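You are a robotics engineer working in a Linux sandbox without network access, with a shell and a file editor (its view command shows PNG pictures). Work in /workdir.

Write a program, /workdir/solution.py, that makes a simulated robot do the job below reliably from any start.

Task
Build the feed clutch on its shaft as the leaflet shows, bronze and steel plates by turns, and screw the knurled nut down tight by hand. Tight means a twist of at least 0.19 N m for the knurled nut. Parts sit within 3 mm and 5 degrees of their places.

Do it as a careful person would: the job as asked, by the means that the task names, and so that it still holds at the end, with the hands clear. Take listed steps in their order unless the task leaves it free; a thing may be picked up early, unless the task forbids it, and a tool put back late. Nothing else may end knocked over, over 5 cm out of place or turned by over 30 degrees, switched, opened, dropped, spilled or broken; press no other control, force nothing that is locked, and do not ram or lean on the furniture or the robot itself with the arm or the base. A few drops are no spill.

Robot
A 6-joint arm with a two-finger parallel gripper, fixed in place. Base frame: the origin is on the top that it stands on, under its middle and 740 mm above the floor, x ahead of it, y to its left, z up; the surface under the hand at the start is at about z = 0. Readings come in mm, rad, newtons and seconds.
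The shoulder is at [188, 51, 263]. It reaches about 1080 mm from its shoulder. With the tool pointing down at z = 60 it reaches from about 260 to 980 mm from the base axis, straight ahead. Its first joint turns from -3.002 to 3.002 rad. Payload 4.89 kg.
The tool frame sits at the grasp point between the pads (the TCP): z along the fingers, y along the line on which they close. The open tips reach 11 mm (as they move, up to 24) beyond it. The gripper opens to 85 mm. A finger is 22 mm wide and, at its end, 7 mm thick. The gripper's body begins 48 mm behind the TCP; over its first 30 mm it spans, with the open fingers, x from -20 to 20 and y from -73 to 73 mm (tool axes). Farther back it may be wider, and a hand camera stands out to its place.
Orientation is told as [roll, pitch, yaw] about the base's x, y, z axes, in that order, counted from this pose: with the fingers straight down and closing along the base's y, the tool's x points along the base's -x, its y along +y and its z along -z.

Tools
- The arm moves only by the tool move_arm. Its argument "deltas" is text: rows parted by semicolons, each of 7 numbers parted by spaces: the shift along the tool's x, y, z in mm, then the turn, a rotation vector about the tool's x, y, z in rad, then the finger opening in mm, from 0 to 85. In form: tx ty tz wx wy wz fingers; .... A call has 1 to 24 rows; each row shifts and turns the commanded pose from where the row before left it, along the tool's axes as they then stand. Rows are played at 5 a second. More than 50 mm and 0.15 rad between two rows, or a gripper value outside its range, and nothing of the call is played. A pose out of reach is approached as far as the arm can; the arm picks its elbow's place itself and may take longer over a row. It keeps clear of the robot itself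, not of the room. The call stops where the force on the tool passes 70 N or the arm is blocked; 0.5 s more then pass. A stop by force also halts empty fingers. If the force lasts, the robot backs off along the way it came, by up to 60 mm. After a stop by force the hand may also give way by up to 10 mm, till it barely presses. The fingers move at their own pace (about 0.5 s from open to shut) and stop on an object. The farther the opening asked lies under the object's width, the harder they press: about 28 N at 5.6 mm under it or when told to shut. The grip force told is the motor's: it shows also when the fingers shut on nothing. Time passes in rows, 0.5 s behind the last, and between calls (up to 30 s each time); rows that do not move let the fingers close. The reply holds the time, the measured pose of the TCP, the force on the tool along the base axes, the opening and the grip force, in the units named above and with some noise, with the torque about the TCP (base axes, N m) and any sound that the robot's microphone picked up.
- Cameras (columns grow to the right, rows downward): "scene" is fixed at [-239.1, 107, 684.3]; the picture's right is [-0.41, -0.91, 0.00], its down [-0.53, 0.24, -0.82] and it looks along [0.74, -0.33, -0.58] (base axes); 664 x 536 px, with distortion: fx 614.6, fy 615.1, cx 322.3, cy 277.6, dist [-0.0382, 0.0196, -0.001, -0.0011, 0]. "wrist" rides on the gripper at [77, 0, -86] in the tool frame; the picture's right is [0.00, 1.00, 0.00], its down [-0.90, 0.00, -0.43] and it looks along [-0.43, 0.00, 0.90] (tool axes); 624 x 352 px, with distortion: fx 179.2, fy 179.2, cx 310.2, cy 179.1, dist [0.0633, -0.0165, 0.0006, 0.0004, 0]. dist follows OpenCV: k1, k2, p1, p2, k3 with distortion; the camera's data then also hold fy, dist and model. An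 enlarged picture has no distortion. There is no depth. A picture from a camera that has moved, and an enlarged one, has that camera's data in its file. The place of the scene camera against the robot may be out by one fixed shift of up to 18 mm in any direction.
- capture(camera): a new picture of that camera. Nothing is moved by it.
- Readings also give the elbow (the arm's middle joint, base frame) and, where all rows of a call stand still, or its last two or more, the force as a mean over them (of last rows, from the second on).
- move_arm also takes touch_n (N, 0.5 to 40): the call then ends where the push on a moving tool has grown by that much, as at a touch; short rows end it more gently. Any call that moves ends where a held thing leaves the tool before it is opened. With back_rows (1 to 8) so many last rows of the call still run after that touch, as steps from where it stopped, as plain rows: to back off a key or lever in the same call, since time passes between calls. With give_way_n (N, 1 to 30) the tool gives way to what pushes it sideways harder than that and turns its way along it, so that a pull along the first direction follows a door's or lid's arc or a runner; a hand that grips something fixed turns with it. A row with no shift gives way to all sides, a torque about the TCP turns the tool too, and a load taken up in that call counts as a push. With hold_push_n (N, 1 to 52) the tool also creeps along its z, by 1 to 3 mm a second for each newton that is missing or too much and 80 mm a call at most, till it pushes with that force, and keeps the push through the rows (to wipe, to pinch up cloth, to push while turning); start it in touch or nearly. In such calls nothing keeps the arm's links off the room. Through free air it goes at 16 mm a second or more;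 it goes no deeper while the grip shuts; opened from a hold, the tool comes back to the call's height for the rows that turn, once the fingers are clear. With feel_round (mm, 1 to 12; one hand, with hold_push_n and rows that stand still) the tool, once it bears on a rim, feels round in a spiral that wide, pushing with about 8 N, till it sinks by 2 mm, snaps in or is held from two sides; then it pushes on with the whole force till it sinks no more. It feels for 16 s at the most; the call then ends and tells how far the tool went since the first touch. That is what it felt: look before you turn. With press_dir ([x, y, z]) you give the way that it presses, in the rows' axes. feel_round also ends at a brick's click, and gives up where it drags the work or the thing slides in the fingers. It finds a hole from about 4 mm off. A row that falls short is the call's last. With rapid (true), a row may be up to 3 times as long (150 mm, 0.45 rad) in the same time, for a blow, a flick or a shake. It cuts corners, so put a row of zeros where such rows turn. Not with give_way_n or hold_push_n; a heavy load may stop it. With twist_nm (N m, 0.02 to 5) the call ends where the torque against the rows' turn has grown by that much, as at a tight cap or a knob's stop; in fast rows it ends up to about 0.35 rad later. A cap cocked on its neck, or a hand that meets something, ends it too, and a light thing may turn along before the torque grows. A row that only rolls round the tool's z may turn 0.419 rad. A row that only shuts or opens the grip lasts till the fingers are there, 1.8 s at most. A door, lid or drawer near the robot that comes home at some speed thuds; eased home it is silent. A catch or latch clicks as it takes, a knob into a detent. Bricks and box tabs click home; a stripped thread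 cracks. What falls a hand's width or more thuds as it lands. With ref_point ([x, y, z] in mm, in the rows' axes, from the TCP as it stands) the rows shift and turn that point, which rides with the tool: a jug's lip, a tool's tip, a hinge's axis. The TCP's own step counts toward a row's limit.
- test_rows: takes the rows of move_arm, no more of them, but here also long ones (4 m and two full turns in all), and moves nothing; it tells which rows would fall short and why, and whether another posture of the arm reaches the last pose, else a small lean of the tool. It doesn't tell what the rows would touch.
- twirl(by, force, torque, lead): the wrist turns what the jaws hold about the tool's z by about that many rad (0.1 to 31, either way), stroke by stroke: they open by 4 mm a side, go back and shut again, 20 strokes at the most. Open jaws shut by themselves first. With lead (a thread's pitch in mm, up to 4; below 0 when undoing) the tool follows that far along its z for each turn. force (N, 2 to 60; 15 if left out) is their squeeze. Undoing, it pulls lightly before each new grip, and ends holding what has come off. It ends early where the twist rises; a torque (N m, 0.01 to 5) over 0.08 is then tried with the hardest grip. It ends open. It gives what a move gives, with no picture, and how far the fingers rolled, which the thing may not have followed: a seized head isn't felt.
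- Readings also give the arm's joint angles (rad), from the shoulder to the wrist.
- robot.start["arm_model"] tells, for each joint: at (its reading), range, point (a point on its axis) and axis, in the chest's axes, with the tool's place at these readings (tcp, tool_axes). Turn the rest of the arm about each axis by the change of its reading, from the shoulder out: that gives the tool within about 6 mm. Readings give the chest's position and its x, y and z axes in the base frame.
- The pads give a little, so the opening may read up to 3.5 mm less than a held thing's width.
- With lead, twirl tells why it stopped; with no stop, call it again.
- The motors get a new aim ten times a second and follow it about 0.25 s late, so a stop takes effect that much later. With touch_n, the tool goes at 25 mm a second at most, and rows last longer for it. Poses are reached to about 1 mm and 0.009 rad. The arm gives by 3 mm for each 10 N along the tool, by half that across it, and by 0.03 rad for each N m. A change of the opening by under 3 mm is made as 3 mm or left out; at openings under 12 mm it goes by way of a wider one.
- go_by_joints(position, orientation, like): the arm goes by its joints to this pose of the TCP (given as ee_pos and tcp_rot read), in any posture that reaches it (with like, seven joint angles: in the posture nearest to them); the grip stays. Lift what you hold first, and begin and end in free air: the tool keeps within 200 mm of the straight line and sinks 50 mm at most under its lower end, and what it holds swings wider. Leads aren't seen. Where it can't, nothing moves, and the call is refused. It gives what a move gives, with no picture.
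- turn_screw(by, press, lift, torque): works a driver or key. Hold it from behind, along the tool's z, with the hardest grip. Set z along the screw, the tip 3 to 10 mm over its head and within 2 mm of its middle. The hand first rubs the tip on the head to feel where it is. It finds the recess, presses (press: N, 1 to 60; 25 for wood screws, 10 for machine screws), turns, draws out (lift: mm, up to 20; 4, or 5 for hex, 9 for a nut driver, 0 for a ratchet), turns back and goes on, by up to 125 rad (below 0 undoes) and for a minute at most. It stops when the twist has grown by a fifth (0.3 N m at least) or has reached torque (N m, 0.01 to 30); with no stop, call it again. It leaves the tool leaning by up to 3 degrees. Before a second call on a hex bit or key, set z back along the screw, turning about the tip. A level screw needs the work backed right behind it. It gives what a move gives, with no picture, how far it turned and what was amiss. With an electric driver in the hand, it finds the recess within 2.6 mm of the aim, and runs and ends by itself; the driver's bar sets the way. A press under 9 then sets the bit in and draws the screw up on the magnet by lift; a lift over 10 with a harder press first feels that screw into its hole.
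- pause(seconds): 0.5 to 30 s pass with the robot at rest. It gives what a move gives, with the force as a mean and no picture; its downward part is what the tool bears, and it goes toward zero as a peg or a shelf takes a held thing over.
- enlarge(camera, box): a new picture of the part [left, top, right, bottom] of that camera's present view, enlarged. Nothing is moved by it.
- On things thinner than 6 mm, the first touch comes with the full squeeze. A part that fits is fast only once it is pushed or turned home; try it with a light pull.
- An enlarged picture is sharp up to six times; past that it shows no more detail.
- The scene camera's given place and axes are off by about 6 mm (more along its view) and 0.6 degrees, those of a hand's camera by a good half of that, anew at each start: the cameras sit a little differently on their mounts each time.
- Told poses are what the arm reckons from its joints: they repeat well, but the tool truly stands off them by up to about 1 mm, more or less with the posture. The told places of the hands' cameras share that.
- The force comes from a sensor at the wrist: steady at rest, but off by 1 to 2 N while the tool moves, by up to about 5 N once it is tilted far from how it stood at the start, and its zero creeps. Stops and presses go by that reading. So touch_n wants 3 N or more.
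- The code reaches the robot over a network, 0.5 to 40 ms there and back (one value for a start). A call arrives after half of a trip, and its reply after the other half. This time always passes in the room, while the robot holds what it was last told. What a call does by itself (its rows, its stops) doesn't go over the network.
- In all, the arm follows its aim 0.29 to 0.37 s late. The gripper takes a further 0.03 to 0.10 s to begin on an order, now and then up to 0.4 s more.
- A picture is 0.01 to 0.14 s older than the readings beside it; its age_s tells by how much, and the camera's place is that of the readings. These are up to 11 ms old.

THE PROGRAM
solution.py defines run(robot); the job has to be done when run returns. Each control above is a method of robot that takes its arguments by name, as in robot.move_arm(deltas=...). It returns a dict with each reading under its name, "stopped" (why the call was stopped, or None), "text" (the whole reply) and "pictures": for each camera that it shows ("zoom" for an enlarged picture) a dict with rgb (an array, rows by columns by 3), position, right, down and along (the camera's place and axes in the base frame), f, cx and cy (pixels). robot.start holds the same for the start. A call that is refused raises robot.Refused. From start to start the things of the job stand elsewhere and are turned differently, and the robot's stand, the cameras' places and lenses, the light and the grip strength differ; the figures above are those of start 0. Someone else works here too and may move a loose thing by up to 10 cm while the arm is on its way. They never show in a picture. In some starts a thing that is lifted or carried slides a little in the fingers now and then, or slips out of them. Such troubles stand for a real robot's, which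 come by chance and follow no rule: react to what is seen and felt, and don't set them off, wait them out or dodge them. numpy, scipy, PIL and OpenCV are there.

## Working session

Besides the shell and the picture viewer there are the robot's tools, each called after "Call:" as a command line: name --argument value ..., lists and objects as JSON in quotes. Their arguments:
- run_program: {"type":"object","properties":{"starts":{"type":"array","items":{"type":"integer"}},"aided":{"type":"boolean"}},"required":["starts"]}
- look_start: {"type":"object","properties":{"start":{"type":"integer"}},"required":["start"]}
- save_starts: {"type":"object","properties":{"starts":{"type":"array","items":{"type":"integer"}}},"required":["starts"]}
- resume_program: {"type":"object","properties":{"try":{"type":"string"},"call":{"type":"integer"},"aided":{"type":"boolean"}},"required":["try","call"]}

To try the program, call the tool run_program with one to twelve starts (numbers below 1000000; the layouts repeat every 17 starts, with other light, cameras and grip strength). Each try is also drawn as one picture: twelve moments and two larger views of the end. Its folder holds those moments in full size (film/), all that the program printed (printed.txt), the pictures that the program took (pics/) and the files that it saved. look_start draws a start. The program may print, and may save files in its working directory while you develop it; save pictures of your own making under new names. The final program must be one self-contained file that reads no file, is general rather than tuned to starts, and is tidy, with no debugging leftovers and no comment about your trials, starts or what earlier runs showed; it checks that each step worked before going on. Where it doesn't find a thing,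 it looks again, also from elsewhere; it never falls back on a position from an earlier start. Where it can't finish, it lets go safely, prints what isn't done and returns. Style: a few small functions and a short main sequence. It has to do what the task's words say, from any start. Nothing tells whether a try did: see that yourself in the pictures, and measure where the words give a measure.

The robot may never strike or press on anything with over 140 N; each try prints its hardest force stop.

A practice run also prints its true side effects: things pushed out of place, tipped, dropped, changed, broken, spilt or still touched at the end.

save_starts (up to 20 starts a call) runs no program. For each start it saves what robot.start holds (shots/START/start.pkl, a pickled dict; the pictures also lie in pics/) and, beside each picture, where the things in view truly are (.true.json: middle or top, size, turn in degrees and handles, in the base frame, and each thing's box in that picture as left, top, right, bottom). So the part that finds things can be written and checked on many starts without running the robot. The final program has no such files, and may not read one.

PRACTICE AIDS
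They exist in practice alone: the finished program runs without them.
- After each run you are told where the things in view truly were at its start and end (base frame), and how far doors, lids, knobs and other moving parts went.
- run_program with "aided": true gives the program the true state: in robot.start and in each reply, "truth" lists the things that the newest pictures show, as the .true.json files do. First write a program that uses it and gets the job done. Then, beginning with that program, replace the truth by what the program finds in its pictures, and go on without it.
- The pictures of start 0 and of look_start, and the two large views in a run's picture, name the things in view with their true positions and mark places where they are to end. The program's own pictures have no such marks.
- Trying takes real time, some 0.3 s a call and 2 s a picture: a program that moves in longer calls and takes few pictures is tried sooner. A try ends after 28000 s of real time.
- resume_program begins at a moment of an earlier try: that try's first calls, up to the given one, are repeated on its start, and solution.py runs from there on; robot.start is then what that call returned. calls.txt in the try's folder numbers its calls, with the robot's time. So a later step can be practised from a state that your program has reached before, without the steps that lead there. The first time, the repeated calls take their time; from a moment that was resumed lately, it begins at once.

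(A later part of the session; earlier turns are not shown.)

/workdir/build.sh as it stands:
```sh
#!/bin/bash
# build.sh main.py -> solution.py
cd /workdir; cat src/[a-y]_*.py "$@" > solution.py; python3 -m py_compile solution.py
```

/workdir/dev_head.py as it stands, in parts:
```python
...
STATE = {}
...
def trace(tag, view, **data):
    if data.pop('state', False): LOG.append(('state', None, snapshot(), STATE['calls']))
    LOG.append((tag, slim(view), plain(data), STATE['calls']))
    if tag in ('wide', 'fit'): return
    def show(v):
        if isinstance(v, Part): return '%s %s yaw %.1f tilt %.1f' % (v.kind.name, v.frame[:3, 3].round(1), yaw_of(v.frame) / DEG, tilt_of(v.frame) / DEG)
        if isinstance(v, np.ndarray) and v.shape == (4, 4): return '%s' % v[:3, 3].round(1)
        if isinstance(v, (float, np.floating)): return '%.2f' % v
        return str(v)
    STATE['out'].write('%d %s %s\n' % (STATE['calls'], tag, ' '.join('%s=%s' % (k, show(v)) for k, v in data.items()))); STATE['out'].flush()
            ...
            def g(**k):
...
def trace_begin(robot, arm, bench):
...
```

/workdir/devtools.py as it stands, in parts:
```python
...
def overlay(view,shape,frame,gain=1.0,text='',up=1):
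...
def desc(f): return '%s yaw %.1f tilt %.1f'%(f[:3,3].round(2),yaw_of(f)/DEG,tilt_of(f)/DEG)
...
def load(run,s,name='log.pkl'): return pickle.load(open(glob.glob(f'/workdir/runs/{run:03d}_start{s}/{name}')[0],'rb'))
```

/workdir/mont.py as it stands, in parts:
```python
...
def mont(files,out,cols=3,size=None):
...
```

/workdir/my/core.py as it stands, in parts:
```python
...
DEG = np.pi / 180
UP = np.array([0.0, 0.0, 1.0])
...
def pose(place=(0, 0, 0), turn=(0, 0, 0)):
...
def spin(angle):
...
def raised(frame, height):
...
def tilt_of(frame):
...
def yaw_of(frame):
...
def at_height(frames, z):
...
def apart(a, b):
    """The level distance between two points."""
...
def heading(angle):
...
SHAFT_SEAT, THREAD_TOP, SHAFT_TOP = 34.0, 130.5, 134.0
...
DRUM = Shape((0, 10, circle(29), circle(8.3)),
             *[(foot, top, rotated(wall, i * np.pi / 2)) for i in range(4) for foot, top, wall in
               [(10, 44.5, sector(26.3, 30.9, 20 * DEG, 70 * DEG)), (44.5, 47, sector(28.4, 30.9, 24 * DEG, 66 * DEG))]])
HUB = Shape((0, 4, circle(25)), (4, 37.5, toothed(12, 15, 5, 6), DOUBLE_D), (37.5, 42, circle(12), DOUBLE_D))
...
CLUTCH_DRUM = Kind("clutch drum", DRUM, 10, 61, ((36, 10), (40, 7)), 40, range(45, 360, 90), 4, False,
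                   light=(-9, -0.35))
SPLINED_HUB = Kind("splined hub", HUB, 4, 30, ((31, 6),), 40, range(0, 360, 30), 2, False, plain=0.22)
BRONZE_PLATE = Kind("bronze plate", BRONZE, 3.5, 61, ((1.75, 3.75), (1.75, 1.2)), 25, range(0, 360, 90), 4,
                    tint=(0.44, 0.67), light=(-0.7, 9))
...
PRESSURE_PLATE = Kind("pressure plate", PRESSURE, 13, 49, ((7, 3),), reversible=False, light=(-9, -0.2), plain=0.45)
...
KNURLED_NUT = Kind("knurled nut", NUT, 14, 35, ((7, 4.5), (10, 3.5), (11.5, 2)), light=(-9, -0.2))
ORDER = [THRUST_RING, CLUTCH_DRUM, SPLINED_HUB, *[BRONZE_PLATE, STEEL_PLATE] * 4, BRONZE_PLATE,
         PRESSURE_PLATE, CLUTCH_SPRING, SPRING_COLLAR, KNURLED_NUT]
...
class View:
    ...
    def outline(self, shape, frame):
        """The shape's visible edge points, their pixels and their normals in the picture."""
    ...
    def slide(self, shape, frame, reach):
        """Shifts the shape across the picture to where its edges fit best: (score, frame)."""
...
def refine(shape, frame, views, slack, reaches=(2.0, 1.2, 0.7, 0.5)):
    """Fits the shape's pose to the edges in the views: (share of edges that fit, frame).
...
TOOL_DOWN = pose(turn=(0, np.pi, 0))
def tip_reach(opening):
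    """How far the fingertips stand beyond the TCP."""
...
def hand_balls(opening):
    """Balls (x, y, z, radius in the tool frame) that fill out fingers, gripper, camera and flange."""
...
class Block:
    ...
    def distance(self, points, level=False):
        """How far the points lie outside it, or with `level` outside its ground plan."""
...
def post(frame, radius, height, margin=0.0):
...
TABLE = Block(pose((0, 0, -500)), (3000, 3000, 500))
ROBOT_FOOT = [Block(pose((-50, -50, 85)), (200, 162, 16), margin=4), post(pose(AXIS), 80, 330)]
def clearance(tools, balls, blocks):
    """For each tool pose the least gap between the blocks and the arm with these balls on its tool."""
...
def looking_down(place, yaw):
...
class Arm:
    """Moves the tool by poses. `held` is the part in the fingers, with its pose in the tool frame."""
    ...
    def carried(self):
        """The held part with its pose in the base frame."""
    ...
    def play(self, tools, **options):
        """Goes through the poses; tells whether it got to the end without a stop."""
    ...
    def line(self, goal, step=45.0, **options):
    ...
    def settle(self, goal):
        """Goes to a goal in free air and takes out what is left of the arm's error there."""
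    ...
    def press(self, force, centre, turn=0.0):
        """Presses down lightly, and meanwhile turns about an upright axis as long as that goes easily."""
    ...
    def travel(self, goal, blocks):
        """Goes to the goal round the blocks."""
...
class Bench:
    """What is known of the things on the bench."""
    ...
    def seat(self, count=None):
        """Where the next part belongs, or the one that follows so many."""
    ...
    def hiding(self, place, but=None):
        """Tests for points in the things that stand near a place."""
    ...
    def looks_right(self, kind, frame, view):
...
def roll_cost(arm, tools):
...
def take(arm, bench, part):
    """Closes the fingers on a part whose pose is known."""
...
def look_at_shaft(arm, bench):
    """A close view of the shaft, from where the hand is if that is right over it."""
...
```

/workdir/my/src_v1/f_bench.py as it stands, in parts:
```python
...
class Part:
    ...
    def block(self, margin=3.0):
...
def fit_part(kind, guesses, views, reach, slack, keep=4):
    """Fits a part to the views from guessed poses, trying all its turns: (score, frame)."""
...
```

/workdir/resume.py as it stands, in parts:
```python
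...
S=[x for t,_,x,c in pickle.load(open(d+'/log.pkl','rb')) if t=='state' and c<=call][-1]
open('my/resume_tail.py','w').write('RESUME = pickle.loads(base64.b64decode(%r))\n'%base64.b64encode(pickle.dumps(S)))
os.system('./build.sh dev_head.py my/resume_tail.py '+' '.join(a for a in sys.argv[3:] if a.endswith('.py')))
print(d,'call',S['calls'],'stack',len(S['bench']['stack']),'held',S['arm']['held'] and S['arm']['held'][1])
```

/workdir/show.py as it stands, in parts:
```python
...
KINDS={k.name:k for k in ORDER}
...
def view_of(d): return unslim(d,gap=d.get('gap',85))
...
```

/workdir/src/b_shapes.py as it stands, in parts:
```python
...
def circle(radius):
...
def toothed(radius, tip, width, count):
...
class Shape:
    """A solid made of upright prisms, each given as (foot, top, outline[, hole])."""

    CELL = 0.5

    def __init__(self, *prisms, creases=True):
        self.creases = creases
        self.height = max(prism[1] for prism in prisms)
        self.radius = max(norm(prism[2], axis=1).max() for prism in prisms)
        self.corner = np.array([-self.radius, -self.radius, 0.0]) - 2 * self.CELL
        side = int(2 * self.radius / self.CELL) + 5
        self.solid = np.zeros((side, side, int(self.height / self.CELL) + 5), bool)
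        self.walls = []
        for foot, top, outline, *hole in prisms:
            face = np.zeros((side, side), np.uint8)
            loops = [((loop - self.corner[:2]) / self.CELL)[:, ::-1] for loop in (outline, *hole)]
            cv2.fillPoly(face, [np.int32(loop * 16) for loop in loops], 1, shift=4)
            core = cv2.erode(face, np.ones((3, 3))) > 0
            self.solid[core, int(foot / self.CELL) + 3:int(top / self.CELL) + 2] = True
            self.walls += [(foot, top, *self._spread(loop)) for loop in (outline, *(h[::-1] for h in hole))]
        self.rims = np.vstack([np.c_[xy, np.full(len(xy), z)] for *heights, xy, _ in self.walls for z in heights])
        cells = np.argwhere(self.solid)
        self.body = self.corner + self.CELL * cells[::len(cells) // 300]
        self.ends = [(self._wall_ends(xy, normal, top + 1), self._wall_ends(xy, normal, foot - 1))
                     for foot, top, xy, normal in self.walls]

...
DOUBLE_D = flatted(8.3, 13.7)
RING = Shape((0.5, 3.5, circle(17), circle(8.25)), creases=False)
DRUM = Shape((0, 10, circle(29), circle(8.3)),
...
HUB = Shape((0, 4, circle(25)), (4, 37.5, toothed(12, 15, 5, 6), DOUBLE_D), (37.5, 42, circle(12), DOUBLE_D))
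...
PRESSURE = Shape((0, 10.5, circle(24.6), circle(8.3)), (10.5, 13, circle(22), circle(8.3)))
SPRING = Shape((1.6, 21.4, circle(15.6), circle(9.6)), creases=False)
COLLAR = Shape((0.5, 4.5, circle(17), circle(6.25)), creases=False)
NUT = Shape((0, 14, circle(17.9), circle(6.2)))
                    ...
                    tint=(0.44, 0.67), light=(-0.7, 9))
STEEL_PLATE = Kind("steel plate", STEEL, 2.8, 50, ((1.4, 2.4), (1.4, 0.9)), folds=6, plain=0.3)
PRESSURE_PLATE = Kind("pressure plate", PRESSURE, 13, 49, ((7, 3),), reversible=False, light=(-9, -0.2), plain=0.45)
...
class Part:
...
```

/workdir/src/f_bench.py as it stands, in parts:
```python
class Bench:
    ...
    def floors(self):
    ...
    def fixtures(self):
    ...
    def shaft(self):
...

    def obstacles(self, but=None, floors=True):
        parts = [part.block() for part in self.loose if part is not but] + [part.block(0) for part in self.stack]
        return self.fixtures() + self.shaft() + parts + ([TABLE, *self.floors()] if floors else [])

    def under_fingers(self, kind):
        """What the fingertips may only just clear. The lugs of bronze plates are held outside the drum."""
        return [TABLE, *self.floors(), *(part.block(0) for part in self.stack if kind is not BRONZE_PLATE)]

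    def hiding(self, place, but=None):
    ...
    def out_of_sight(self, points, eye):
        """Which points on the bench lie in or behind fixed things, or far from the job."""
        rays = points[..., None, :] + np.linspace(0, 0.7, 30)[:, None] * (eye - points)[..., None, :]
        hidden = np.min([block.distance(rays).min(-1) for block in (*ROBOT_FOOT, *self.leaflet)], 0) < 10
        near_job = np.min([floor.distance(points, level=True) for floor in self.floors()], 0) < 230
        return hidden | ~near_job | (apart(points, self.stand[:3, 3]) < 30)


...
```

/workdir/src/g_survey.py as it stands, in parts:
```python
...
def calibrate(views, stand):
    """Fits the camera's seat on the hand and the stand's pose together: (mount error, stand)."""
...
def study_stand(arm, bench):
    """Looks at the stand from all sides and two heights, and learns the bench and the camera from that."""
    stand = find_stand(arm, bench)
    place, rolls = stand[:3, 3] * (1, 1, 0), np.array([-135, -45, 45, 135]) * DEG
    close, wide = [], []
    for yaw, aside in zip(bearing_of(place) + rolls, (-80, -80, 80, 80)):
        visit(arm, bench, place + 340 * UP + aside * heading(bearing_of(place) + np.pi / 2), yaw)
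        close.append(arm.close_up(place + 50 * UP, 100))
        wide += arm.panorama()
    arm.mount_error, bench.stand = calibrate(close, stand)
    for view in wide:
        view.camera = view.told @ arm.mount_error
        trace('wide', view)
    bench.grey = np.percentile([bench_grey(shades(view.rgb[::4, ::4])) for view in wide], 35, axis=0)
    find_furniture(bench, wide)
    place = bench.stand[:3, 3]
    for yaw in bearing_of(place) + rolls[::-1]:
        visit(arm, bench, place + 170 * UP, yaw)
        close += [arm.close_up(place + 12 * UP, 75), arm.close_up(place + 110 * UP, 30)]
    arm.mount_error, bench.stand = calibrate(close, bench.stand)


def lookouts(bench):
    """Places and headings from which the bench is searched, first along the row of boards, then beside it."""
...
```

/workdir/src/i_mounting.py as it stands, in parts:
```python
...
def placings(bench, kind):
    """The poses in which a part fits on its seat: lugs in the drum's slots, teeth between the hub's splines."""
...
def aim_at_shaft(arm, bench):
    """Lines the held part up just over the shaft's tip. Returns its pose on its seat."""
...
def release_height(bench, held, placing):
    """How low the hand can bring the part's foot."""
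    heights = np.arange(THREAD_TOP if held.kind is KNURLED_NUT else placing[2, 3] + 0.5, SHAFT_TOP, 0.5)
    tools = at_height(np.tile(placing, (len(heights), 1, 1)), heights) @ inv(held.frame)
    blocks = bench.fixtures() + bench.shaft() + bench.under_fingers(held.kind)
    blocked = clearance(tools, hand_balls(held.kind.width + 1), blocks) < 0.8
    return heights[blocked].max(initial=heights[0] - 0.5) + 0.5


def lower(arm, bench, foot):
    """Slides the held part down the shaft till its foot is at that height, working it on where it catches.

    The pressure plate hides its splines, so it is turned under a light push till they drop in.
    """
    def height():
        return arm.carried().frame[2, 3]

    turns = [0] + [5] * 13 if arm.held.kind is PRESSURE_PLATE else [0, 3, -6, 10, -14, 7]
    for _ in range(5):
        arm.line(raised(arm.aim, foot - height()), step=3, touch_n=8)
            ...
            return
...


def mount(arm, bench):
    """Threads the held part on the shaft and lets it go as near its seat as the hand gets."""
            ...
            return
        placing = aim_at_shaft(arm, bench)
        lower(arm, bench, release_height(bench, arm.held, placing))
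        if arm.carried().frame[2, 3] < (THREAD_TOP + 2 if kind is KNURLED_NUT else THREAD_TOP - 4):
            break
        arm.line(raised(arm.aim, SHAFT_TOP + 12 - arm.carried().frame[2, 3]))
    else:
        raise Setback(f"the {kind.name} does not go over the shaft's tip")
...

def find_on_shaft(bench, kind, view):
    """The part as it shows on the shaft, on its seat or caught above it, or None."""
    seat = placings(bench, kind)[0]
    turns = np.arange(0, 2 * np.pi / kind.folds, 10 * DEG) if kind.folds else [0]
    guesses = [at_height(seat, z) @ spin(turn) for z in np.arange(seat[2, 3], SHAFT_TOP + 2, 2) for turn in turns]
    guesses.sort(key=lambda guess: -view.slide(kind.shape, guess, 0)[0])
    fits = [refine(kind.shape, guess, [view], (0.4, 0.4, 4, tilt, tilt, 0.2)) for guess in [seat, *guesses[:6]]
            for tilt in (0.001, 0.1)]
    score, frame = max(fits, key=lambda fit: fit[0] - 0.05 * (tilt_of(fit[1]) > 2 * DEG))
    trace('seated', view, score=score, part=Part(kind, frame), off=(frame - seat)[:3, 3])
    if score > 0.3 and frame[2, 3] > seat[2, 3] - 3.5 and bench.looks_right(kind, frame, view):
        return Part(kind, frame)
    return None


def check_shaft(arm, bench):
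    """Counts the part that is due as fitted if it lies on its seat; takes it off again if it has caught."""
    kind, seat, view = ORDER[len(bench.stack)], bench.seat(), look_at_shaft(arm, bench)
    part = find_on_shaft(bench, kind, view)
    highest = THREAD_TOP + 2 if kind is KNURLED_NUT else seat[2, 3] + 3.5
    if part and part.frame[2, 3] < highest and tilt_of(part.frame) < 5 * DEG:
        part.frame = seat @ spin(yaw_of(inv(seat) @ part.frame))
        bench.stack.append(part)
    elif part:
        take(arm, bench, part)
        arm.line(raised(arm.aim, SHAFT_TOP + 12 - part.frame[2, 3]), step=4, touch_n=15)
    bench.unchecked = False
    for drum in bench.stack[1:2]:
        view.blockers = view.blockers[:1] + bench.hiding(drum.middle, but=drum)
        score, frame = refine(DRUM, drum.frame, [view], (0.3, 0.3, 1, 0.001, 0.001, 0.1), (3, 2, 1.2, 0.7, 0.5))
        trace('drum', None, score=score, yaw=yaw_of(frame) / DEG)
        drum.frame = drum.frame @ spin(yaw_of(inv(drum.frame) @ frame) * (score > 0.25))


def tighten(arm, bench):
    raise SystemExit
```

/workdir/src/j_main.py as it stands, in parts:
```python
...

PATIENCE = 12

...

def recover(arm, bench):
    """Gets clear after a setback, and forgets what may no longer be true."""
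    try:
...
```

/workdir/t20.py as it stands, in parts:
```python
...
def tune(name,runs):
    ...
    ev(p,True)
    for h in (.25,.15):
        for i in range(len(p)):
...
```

```bash
cd /workdir && sed -i "s/^'bronze plate'.*/'bronze plate':(lambda p:Shape((p[0],3.5-p[0],toothed(p[1],p[2],p[3],4),circle(p[4]))),[.3,25.8,30.5,15.2,16]),/; s/^'steel plate'.*/'steel plate':(lambda p:Shape((p[0],2.8-p[0],circle(p[1]),toothed(p[2],p[3],p[4],6))),[.3,25,12.5,15.8,6.35]),/; s/for h in (.25,.15)/for h in (.15,.1)/" t20.py && python3 t20.py bronze,steel 15:7 20:7
```

```text
bronze plate [ 0.3 25.8 30.5 15.2 16. ] 12 score 0.830 held bias [ 0.17  0.25 -0.66] [0.34 0.77 0.44]
bronze plate [ 0.44 25.81 30.5  15.19 15.96] 12 score 0.837 held bias [ 0.25  0.25 -0.81] [0.38 0.76 0.47]
steel plate [ 0.3  25.   12.5  15.8   6.35] 23 score 0.784 held bias [ 0.38  0.03 -0.69] [0.29 0.38 0.08]
steel plate [ 0.51 25.06 12.51 15.7   6.03] 23 score 0.802 held bias [ 0.34  0.04 -0.86] [0.27 0.38 0.17]
```

```bash
cd /workdir && python3 - <<'EOF'
def sub(path, old, new, count=1):
    s=open(path).read()
    assert old in s, (path, old)
    open(path,'w').write(s.replace(old,new,count))
b='src/b_shapes.py'
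sub(b,'BRONZE = Shape((0, 3.5, toothed(25.6, 30.45, 15, 4), circle(15.8)))','BRONZE = Shape((0.35, 3.15, toothed(25.8, 30.5, 15.2, 4), circle(16)))')
sub(b,'STEEL = Shape((0, 2.8, circle(25), toothed(12.4, 15.4, 6.4, 6)))','STEEL = Shape((0.35, 2.45, circle(25), toothed(12.5, 15.7, 6.3, 6)))')
sub(b,'(0, 10.5, circle(24.6), circle(8.3)), (10.5, 13,','(0, 10.1, circle(24.6), circle(8.3)), (10.1, 13,')
sub(b,'(1.6, 21.4, circle(15.6), circle(9.6))','(2.2, 20.8, circle(15.8), circle(9.4))')
sub(b,'(0.5, 4.5, circle(17), circle(6.25))','(0.65, 4.35, circle(16.92), circle(6.2))')
sub(b,'(0.5, 3.5, circle(17), circle(8.25))','(0.6, 3.4, circle(16.92), circle(8.25))')
sub(b,'self.height = max(prism[1] for prism in prisms)','self.height = max(prism[1] for prism in prisms) + min(prism[0] for prism in prisms)')
sub(b,'''each given as (foot, top, outline[, hole])."""''','''each given as (foot, top, outline[, hole]).

    Rounded or bevelled ends are left off, by the same height at the foot and at the top.
    """''')
sub(b,'((1.4, 2.4), (1.4, 0.9))','((1.4, 2.0), (1.4, 0.9))')
EOF
cat > t21.py <<'EOF'
from show import *
L=load(20,7); S=[x for t,d,x,c in L if t=='state' and c<=229][-1]
b=Bench(); 
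for k,v in S['bench'].items():
    if k in('stand','grey'): setattr(b,k,v)
b.stack=[Part(KINDS[p[1]],p[2]) for p in S['bench']['stack']]
ims=[]
for t,d,x,c in L:
    if t=='seated' and 225<c<290:
        v=view_of(d); v.blockers+=b.hiding(b.stand[:3,3]); kind=STEEL_PLATE; t0=time.time()
        G=[pose(b.stand[:3,3]+z*UP,heading(w*DEG)*tl*DEG) for z in np.arange(70,135,3.) for tl,w in [(0,0)]+[(17,w) for w in range(0,360,45)]]
        G.sort(key=lambda g:-v.slide(kind.shape,g,0)[0])
        F=[refine(kind.shape,g@spin(a),[v],(1,1,4,.1,.1,.2),(3,2,1.2,.7,.5)) for g in G[:3] for a in np.arange(0,60,20)*DEG]
        sc,f=max(F,key=lambda f:f[0]); print(c,sc,desc(f),f[:2,2],time.time()-t0); ims.append(overlay(v,kind.shape,f,1.2,str(c)))
mont(ims,'my/a.png',2)
EOF
python3 t21.py
cat > m_x.py <<'EOF'
def experiment(robot):
    arm, bench = trace_begin(robot, Arm(robot), Bench())
    place = bench.stand[:3, 3]
    def rep(tag): trace(tag, None, z=arm.tool[2, 3] - tip_reach(arm.gap), F=STATE['reply']['contact_force'])
    for turn in (0, 90):
        arm.opening = 32
        top = looking_down(place + 160 * UP, yaw_of(arm.aim @ TOOL_DOWN) + turn * DEG)
        arm.settle(top)
        arm.line(at_height(top, 95 + 23.4))
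        arm.line(at_height(top, 80 + 23.4), step=2, touch_n=5); rep('touch')
        arm.press(6, place); rep('press')
        base = arm.aim
        arm.play([pose(heading(a) * 1.2) @ base for a in np.arange(0, 13, 0.8)] + [base], hold_push_n=6); arm.aim = arm.tool; rep('wiggle')
        arm.line(top)
        trace('seated', look_at_shaft(arm, bench))
EOF
python3 resume.py 20 229 m_x.py
```

```text
229 0.7583565199335887 [ 568.79 -325.01   87.99] yaw 0.9 tilt 19.6 [ 0.1  -0.32] 1.3613519668579102
237 0.7660169894221327 [ 568.61 -325.21   87.85] yaw 1.2 tilt 19.9 [ 0.05 -0.34] 1.3696603775024414
261 0.7334506017013859 [ 568.56 -325.62   86.8 ] yaw 0.9 tilt 19.6 [ 0.04 -0.33] 1.342397689819336
285 0.7199675830011788 [ 568.98 -325.63   87.15] yaw 0.9 tilt 19.7 [ 0.04 -0.33] 1.3010666370391846
runs/020_start7 call 227 stack 8 held None
```

View /workdir/my/a.png

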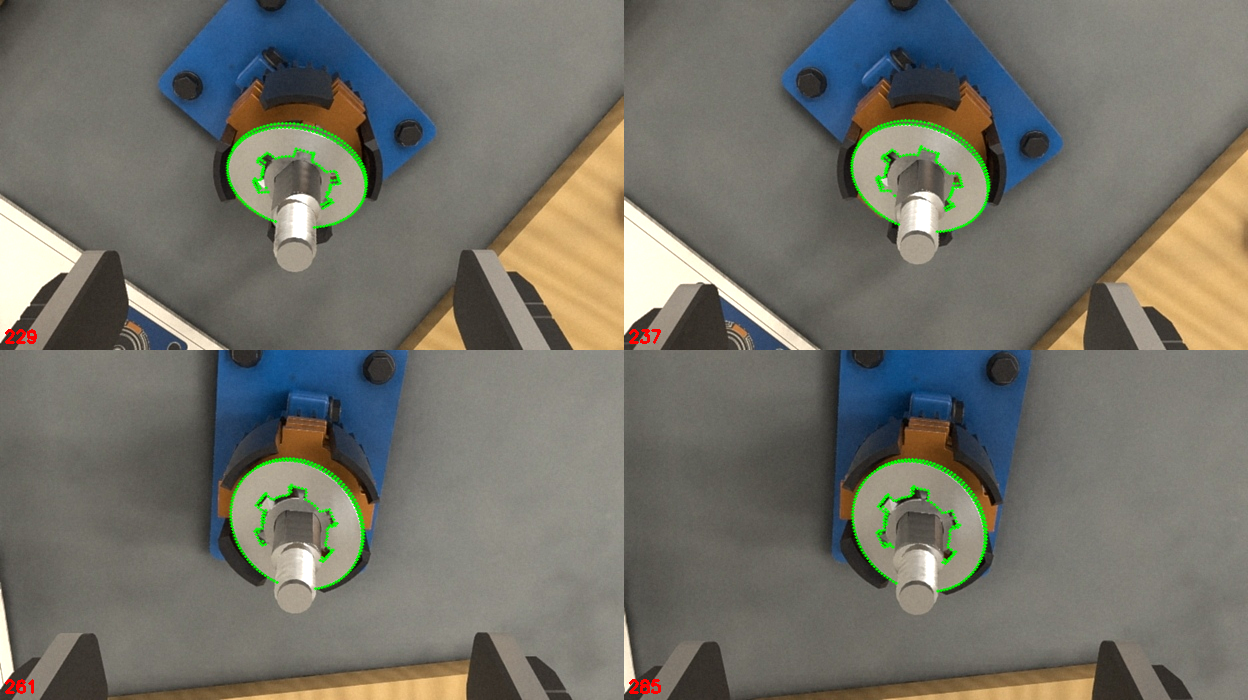

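Call:
resume_program --try "020_start7" --call 227

```text
start 7: the program ran to its end; ended at 321 s after 21 calls; force stops 0; side effects: none; picture: runs/021_start7/film.png
truly, at the start (base frame, mm): thrust ring middle [964.0, -347.0, 26.0], turned -165.0 degrees; clutch drum middle [602.0, -199.0, 24.0], turned -38.0 degrees; splined hub middle [767.0, -401.0, 35.0], turned -131.0 degrees; lugged bronze plate middle [918.0, -173.0, 26.0], turned 179.0 degrees; splined steel plate middle [391.0, -266.0, 26.0], turned -165.0 degrees; lugged bronze plate middle [829.0, -196.0, 26.0], turned -173.0 degrees; splined steel plate middle [299.0, -263.0, 26.0], turned -131.0 degrees; lugged bronze plate middle [740.0, -220.0, 26.0], turned -165.0 degrees; splined steel plate middle [207.0, -259.0, 26.0], turned -97.0 degrees; lugged bronze plate middle [941.0, -260.0, 26.0], turned -157.0 degrees; splined steel plate middle [387.0, -356.0, 26.0], turned -63.0 degrees; lugged bronze plate middle [852.0, -283.0, 26.0], turned -149.0 degrees; pressure plate middle [286.0, -445.0, 21.0], turned -12.0 degrees; clutch spring middle [426.0, -174.0, 12.0], turned 58.0 degrees; spring collar middle [384.0, -446.0, 27.0], turned 178.0 degrees; knurled nut middle [324.0, -526.0, 7.0], turned 79.0 degrees
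truly, at the end (base frame, mm): clutch drum middle [570.0, -325.0, 62.0], turned -88.0 degrees; splined hub middle [570.0, -325.0, 69.0], turned -180.0 degrees; lugged bronze plate middle [918.0, -173.0, 26.0], turned 179.0 degrees; lugged bronze plate middle [570.0, -326.0, 67.0], turned -178.0 degrees; splined steel plate middle [570.0, -325.0, 70.0], turned -119.0 degrees; lugged bronze plate middle [570.0, -325.0, 54.0], turned -179.0 degrees; splined steel plate middle [207.0, -259.0, 26.0], turned -97.0 degrees; lugged bronze plate middle [941.0, -260.0, 26.0], turned -157.0 degrees; lugged bronze plate middle [570.0, -325.0, 60.0], turned -179.0 degrees; clutch spring middle [426.0, -174.0, 12.0], turned 58.0 degrees; knurled nut middle [324.0, -526.0, 7.0], turned 79.0 degrees; leaflet middle [694.0, -580.0, 133.0], turned 180.0 degrees; parts board middle [296.0, -348.0, 14.0], turned 178.0 degrees; parts board middle [851.0, -279.0, 14.0], turned -165.0 degrees
```

```bash
cd /workdir; cat runs/021_start7/trace.txt | cut -c1-200; python3 show.py 21 7 seated cols=2 raw=1 gain=1.2
```

```text
233 touch z=92.52 F=[0.0, 0.2, 0.7]
234 press z=89.02 F=[0.2, 0.4, 0.2]
235 wiggle z=78.85 F=[-0.8, 0.3, 4.7]
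238 seated 
243 touch z=79.74 F=[0.2, -0.1, 0.4]
244 press z=77.64 F=[0.8, 0.6, 7.0]
245 wiggle z=77.14 F=[1.7, 0.2, 6.8]
248 seated 
cpu 1
```

View /workdir/my/a.png

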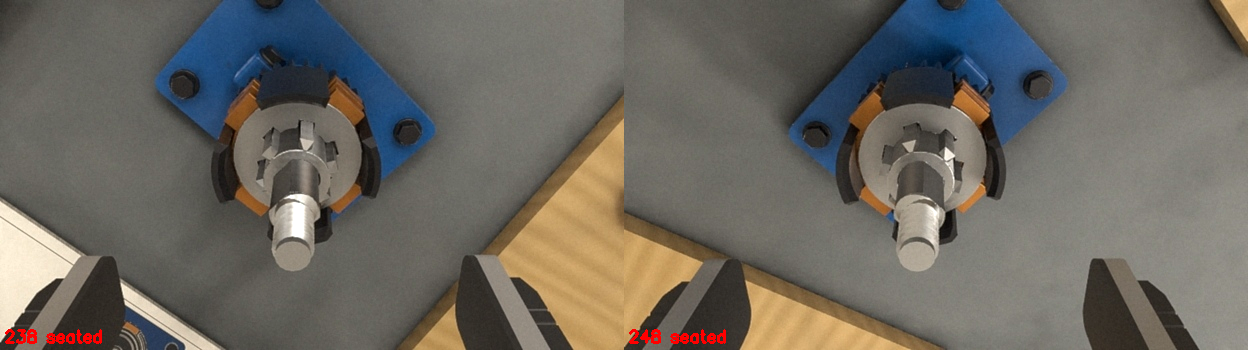

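```bash
cd /workdir && cat > t22.py <<'EOF'
from show import *
L=load(20,7); S=[x for t,d,x,c in L if t=='state' and c<=229][-1]
b=Bench(); b.stand,b.grey=S['bench']['stand'],S['bench']['grey']
def test(v0,n):
    b.stack=[]
    for k in ORDER[:n]: b.stack.append(Part(k,b.seat()))
    kind=ORDER[n]; v=view_of(v0); v.blockers+=b.hiding(b.stand[:3,3]); seat=b.seat()
    sc,f=refine(kind.shape,seat,[v],(.4,.4,3,.02,.02,.1))
    return '%-14s %.2f dz %+.1f tilt %.1f col %d'%(kind.name,sc,f[2,3]-seat[2,3],tilt_of(f)/DEG,b.looks_right(kind,f,v))
for run in (15,20):
    P=[d for t,d,x,c in load(run,7) if t=='seated']
    for n,d in enumerate(P):
        if run==20: n=min(n,8)
        print(run,test(d,n),' | next:',test(d,n+1))
EOF
python3 t22.py
```

```text
15 thrust ring    0.53 dz +1.3 tilt 0.3 col 1  | next: clutch drum    0.08 dz +0.6 tilt 0.1 col 0
15 clutch drum    0.44 dz +0.1 tilt 0.1 col 1  | next: splined hub    0.13 dz +1.5 tilt 0.1 col 0
15 splined hub    0.55 dz -0.2 tilt 0.3 col 1  | next: bronze plate   0.27 dz -0.9 tilt 0.0 col 0
15 bronze plate   0.71 dz +1.6 tilt 0.0 col 1  | next: steel plate    0.35 dz +0.7 tilt 0.1 col 0
15 steel plate    0.70 dz +0.8 tilt 0.3 col 1  | next: bronze plate   0.45 dz -3.6 tilt 0.3 col 0
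15 bronze plate   0.72 dz +1.0 tilt 0.1 col 1  | next: steel plate    0.35 dz -0.2 tilt 0.1 col 0
15 steel plate    0.70 dz +1.2 tilt 0.3 col 1  | next: bronze plate   0.35 dz -3.1 tilt 0.2 col 0
15 bronze plate   0.73 dz +1.9 tilt 0.3 col 1  | next: steel plate    0.36 dz +0.8 tilt 0.1 col 0
15 steel plate    0.74 dz +1.6 tilt 0.1 col 1  | next: bronze plate   0.26 dz -1.1 tilt 0.2 col 0
15 bronze plate   0.72 dz +1.4 tilt 0.1 col 1  | next: steel plate    0.36 dz -0.6 tilt 0.3 col 0
15 steel plate    0.74 dz +1.4 tilt 0.2 col 1  | next: bronze plate   0.32 dz -2.2 tilt 0.1 col 0
15 bronze plate   0.73 dz +1.5 tilt 0.4 col 1  | next: pressure plate 0.13 dz +0.4 tilt 0.1 col 0
15 pressure plate 0.34 dz -1.6 tilt 0.2 col 1  | next: clutch spring  0.16 dz +0.2 tilt 0.1 col 0
15 clutch spring  0.24 dz -0.8 tilt 0.2 col 1  | next: spring collar  0.56 dz -1.1 tilt 0.2 col 0
15 spring collar  0.28 dz +0.9 tilt 0.0 col 1  | next: knurled nut    0.35 dz -1.6 tilt 0.2 col 0
20 thrust ring    0.69 dz +0.8 tilt 0.2 col 1  | next: clutch drum    0.11 dz -1.2 tilt 0.3 col 0
20 clutch drum    0.43 dz +0.3 tilt 0.1 col 1  | next: splined hub    0.14 dz +1.1 tilt 0.3 col 0
20 splined hub    0.49 dz +0.3 tilt 0.8 col 1  | next: bronze plate   0.22 dz -0.7 tilt 0.0 col 0
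20 bronze plate   0.46 dz -0.8 tilt 0.1 col 1  | next: steel plate    0.21 dz +0.4 tilt 0.1 col 0
20 steel plate    0.69 dz +0.7 tilt 0.2 col 1  | next: bronze plate   0.28 dz -2.0 tilt 0.1 col 0
20 bronze plate   0.66 dz +0.9 tilt 0.3 col 1  | next: steel plate    0.32 dz -0.1 tilt 0.1 col 0
20 steel plate    0.69 dz +1.2 tilt 0.5 col 1  | next: bronze plate   0.27 dz -2.1 tilt 0.2 col 0
20 bronze plate   0.41 dz +0.1 tilt 0.1 col 1  | next: steel plate    0.27 dz -1.5 tilt 0.1 col 0
20 steel plate    0.20 dz -0.8 tilt 0.0 col 1  | next: bronze plate   0.26 dz -0.1 tilt 0.0 col 0
20 steel plate    0.16 dz -1.1 tilt 0.0 col 1  | next: bronze plate   0.28 dz +0.3 tilt 0.2 col 0
20 steel plate    0.14 dz -0.8 tilt 0.0 col 1  | next: bronze plate   0.20 dz -0.9 tilt 0.1 col 0
20 steel plate    0.18 dz -0.3 tilt 0.0 col 1  | next: bronze plate   0.20 dz +0.5 tilt 0.0 col 0
```

```bash
cd /workdir && python3 - <<'EOF'
def sub(path, old, new, count=1):
    s=open(path).read()
    assert old in s, (path, old)
    open(path,'w').write(s.replace(old,new,count))
f='src/f_bench.py'
sub(f,'''    def obstacles(self, but=None, floors=True):
        parts = [part.block() for part in self.loose if part is not but] + [part.block(0) for part in self.stack]
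        return self.fixtures() + self.shaft() + parts + ([TABLE, *self.floors()] if floors else [])
''','''    def built(self):
        """The parts on the shaft. The hub's flange lies within the drum, so only its splines count."""
        return [post(part.frame, 15, HUB.height) if part.kind is SPLINED_HUB else part.block(0) for part in self.stack]

    def obstacles(self, but=None, floors=True):
        parts = [part.block() for part in self.loose if part is not but] + self.built()
        return self.fixtures() + self.shaft() + parts + ([TABLE, *self.floors()] if floors else [])
''')
sub(f,'''        return [TABLE, *self.floors(), *(part.block(0) for part in self.stack if kind is not BRONZE_PLATE)]
''','''        return [TABLE, *self.floors(), *([] if kind is BRONZE_PLATE else self.built())]
''')
sub(f,'''        hidden = np.min([block.distance(rays).min(-1) for block in (*ROBOT_FOOT, *self.leaflet)], 0) < 10
''','''        blocks = (*ROBOT_FOOT, *self.leaflet, post(self.stand, 22 if self.stack else 0, self.seat()[2, 3] + 30))
        hidden = np.min([block.distance(rays).min(-1) for block in blocks], 0) < 10
''')
sub(f,"return hidden | ~near_job | (apart(points, self.stand[:3, 3]) < 30)","return hidden | ~near_job")
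sub('src/g_survey.py','''    arm.mount_error, bench.stand = calibrate(close, bench.stand)
''','''    arm.mount_error, bench.stand = calibrate(close, bench.stand)
    for view in close:
        trace('cal', view, stand=bench.stand)
''')
sub('dev_head.py',"if tag in ('wide', 'fit'): return","if tag in ('wide', 'fit', 'cal'): return")
m='src/i_mounting.py'
s=open(m).read()
a,b=s.index('def lower('),s.index('def mount(')
s=s[:a]+'''def work_down(arm, bench, depth, turns=(3, -6, 10, -14, 7)):
    """Lowers the tool by so much along the shaft. Where it catches, it pushes lightly and tries these turns."""
    goal = arm.tool[2, 3] - depth
    for _ in range(5):
        arm.line(at_height(arm.aim, goal), step=3, touch_n=8)
        caught = arm.tool[2, 3]
        trace('lowered', None, short=caught - goal, at=(arm.carried().frame - bench.stand)[:3, 3] if arm.held else None)
        if caught < goal + 1.2:
            return
        for turn in (0, *turns):
            arm.press(6, bench.stand[:3, 3], turn * DEG)
            trace('pressed', None, turn=turn, short=arm.tool[2, 3] - goal)
            if arm.tool[2, 3] < max(caught - 3, goal + 1.2) or arm.stopped:
                break
        else:
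            return


def thread(arm, bench):
    """Slides the held part down the shaft as far as the hand gets; tells whether it went over the tip.

    The pressure plate hides its splines, so it is turned on and on till they drop in.
    """
    kind, foot = arm.held.kind, release_height(bench, arm.held, aim_at_shaft(arm, bench))
    work_down(arm, bench, arm.carried().frame[2, 3] - foot, *[[5] * 13] * (kind is PRESSURE_PLATE))
    return arm.carried().frame[2, 3] < (THREAD_TOP + 2 if kind is KNURLED_NUT else THREAD_TOP - 4)


def draw_off(arm):
    """Lifts the held part to just above the shaft."""
    arm.line(raised(arm.aim, SHAFT_TOP + 12 - arm.carried().frame[2, 3]), step=5, touch_n=15)


'''+s[b:]
s=s.replace('''        placing = aim_at_shaft(arm, bench)
        lower(arm, bench, release_height(bench, arm.held, placing))
        if arm.carried().frame[2, 3] < (THREAD_TOP + 2 if kind is KNURLED_NUT else THREAD_TOP - 4):
            break
        arm.line(raised(arm.aim, SHAFT_TOP + 12 - arm.carried().frame[2, 3]))
''','''        if thread(arm, bench):
            break
        draw_off(arm)
''')
s=s.replace('blocks) < 0.8\n','blocks) < 0.3\n')
a,b=s.index('def find_on_shaft('),s.index('def tighten(')
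s=s[:a]+'''def find_on_shaft(bench, kind, view):
    """The part as it shows on the shaft, on its seat or caught above it, or None."""
    seat = placings(bench, kind)[0]
    score, frame = refine(kind.shape, seat, [view], (0.4, 0.4, 3, 0.02, 0.02, 0.1))
    if score < 0.5:
        turns = np.arange(0, 2 * np.pi / kind.folds, 15 * DEG) if kind.folds else [0]
        tilts = [0 * UP] + [17 * DEG * heading(way * DEG) for way in range(0, 360, 45) if kind.shape.height < 15]
        guesses = [pose((*seat[:2, 3], z), tilt) @ spin(yaw_of(seat) + turn)
                   for z in np.arange(seat[2, 3], SHAFT_TOP + 2, 3) for tilt in tilts for turn in turns]
        guesses.sort(key=lambda guess: -view.slide(kind.shape, guess, 0)[0])
        fits = [refine(kind.shape, guess, [view], (1, 1, 4, 0.1, 0.1, 0.2), (3, 2, 1.2, 0.7, 0.5)) for guess in guesses[:8]]
        other, caught = max(fits, key=lambda fit: fit[0])
        if other > score + 0.08:
            score, frame = other, caught
    trace('seated', view, score=score, part=Part(kind, frame), off=(frame - seat)[:3, 3])
    if score > 0.3 and frame[2, 3] > seat[2, 3] - 3.5 and bench.looks_right(kind, frame, view):
        return Part(kind, frame)
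    return None


def tamp(arm, bench, part):
    """Presses a plate that has caught on the hub flat, with a fingertip on its high side."""
    yaw = np.arctan2(part.frame[1, 2], part.frame[0, 2]) + np.pi / 2
    tools = np.stack([looking_down(bench.stand[:3, 3] + (SHAFT_TOP + 30) * UP, yaw + turn) for turn in (0, np.pi)])
    room = clearance(at_height(tools, 100), hand_balls(32), bench.fixtures())
    above = tools[np.argmax(np.minimum(room, 20) - roll_cost(arm, tools))]
    arm.travel(above, bench.obstacles())
    arm.opening = 32.0
    arm.settle(above)
    work_down(arm, bench, arm.tool[2, 3] - tip_reach(arm.gap) - (bench.stack[1].frame[2, 3] + DRUM.height - 2))
    arm.line(at_height(arm.aim, above[2, 3]))


def follow_drum(bench, view):
    """The drum turns freely on the shaft, so its turn is measured anew."""
    drum = bench.stack[1]
    view.blockers = view.blockers[:1] + bench.hiding(drum.middle, but=drum)
    score, frame = fit_part(CLUTCH_DRUM, [drum.frame], [view], 0, (0.3, 0.3, 1, 0.001, 0.001, 0.1))
    trace('drum', None, score=score, yaw=yaw_of(frame) / DEG)
    if score > 0.25:
        drum.frame = drum.frame @ spin(yaw_of(inv(drum.frame) @ frame))


def check_shaft(arm, bench):
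    """Counts the part that is due as fitted if it lies on its seat, and frees it if it has caught."""
    kind, seat, view = ORDER[len(bench.stack)], bench.seat(), look_at_shaft(arm, bench)
    part = find_on_shaft(bench, kind, view)
    highest = THREAD_TOP + 2 if kind is KNURLED_NUT else seat[2, 3] + 3.5
    if part and part.frame[2, 3] < highest and tilt_of(part.frame) < 5 * DEG:
        part.frame = seat @ spin(yaw_of(inv(seat) @ part.frame))
        bench.stack.append(part)
    elif part and kind in (BRONZE_PLATE, STEEL_PLATE) and (tilt_of(part.frame) > 5 * DEG or part.frame[2, 3] < 87):
        return tamp(arm, bench, part)
    elif part:
        take(arm, bench, part)
        draw_off(arm)
    bench.unchecked = False
    if BRONZE_PLATE in ORDER[len(bench.stack):][:1]:
        follow_drum(bench, view)


'''+s[b:]
open(m,'w').write(s)
j='src/j_main.py'
sub(j,'PATIENCE = 12','PATIENCE = 36')
sub(j,'''            recover(arm, bench)
    recover''','''            steps[len(bench.stack)] += 4
            recover(arm, bench)
    recover''')
EOF
python3 resume.py 20 229
```

```text
runs/020_start7 call 227 stack 8 held None
```

Call:
resume_program --try "020_start7" --call 227

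```text
start 7: the program ran to its end; ended at 667 s after 314 calls; force stops 1, the hardest at 70 N; side effects: none; picture: runs/022_start7/film.png
truly, at the start (base frame, mm): thrust ring middle [964.0, -347.0, 26.0], turned -165.0 degrees; clutch drum middle [602.0, -199.0, 24.0], turned -38.0 degrees; splined hub middle [767.0, -401.0, 35.0], turned -131.0 degrees; lugged bronze plate middle [918.0, -173.0, 26.0], turned 179.0 degrees; splined steel plate middle [391.0, -266.0, 26.0], turned -165.0 degrees; lugged bronze plate middle [829.0, -196.0, 26.0], turned -173.0 degrees; splined steel plate middle [299.0, -263.0, 26.0], turned -131.0 degrees; lugged bronze plate middle [740.0, -220.0, 26.0], turned -165.0 degrees; splined steel plate middle [207.0, -259.0, 26.0], turned -97.0 degrees; lugged bronze plate middle [941.0, -260.0, 26.0], turned -157.0 degrees; splined steel plate middle [387.0, -356.0, 26.0], turned -63.0 degrees; lugged bronze plate middle [852.0, -283.0, 26.0], turned -149.0 degrees; pressure plate middle [286.0, -445.0, 21.0], turned -12.0 degrees; clutch spring middle [426.0, -174.0, 12.0], turned 58.0 degrees; spring collar middle [384.0, -446.0, 27.0], turned 178.0 degrees; knurled nut middle [324.0, -526.0, 7.0], turned 79.0 degrees
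truly, at the end (base frame, mm): clutch drum middle [570.0, -325.0, 62.0], turned -90.0 degrees; splined hub middle [570.0, -325.0, 69.0], turned 180.0 degrees; lugged bronze plate middle [570.0, -325.0, 79.0], turned 179.0 degrees; lugged bronze plate middle [570.0, -325.0, 54.0], turned -179.0 degrees; splined steel plate middle [570.0, -326.0, 76.0], turned -60.0 degrees; clutch spring middle [426.0, -174.0, 12.0], turned 58.0 degrees; parts board middle [851.0, -279.0, 14.0], turned -165.0 degrees; leaflet middle [694.0, -580.0, 133.0], turned 180.0 degrees
Setback: the fingers did not close on the pressure plate.
Setback: the pressure plate is no longer where it was seen.
Setback: the pressure plate is nowhere to be seen.
Setback: the pressure plate is nowhere to be seen.
Setback: the pressure plate is nowhere to be seen.
Setback: the pressure plate is nowhere to be seen.
Not done: fit the pressure plate, fit the clutch spring, fit the spring collar, fit the knurled nut, tighten the knurled nut.
```

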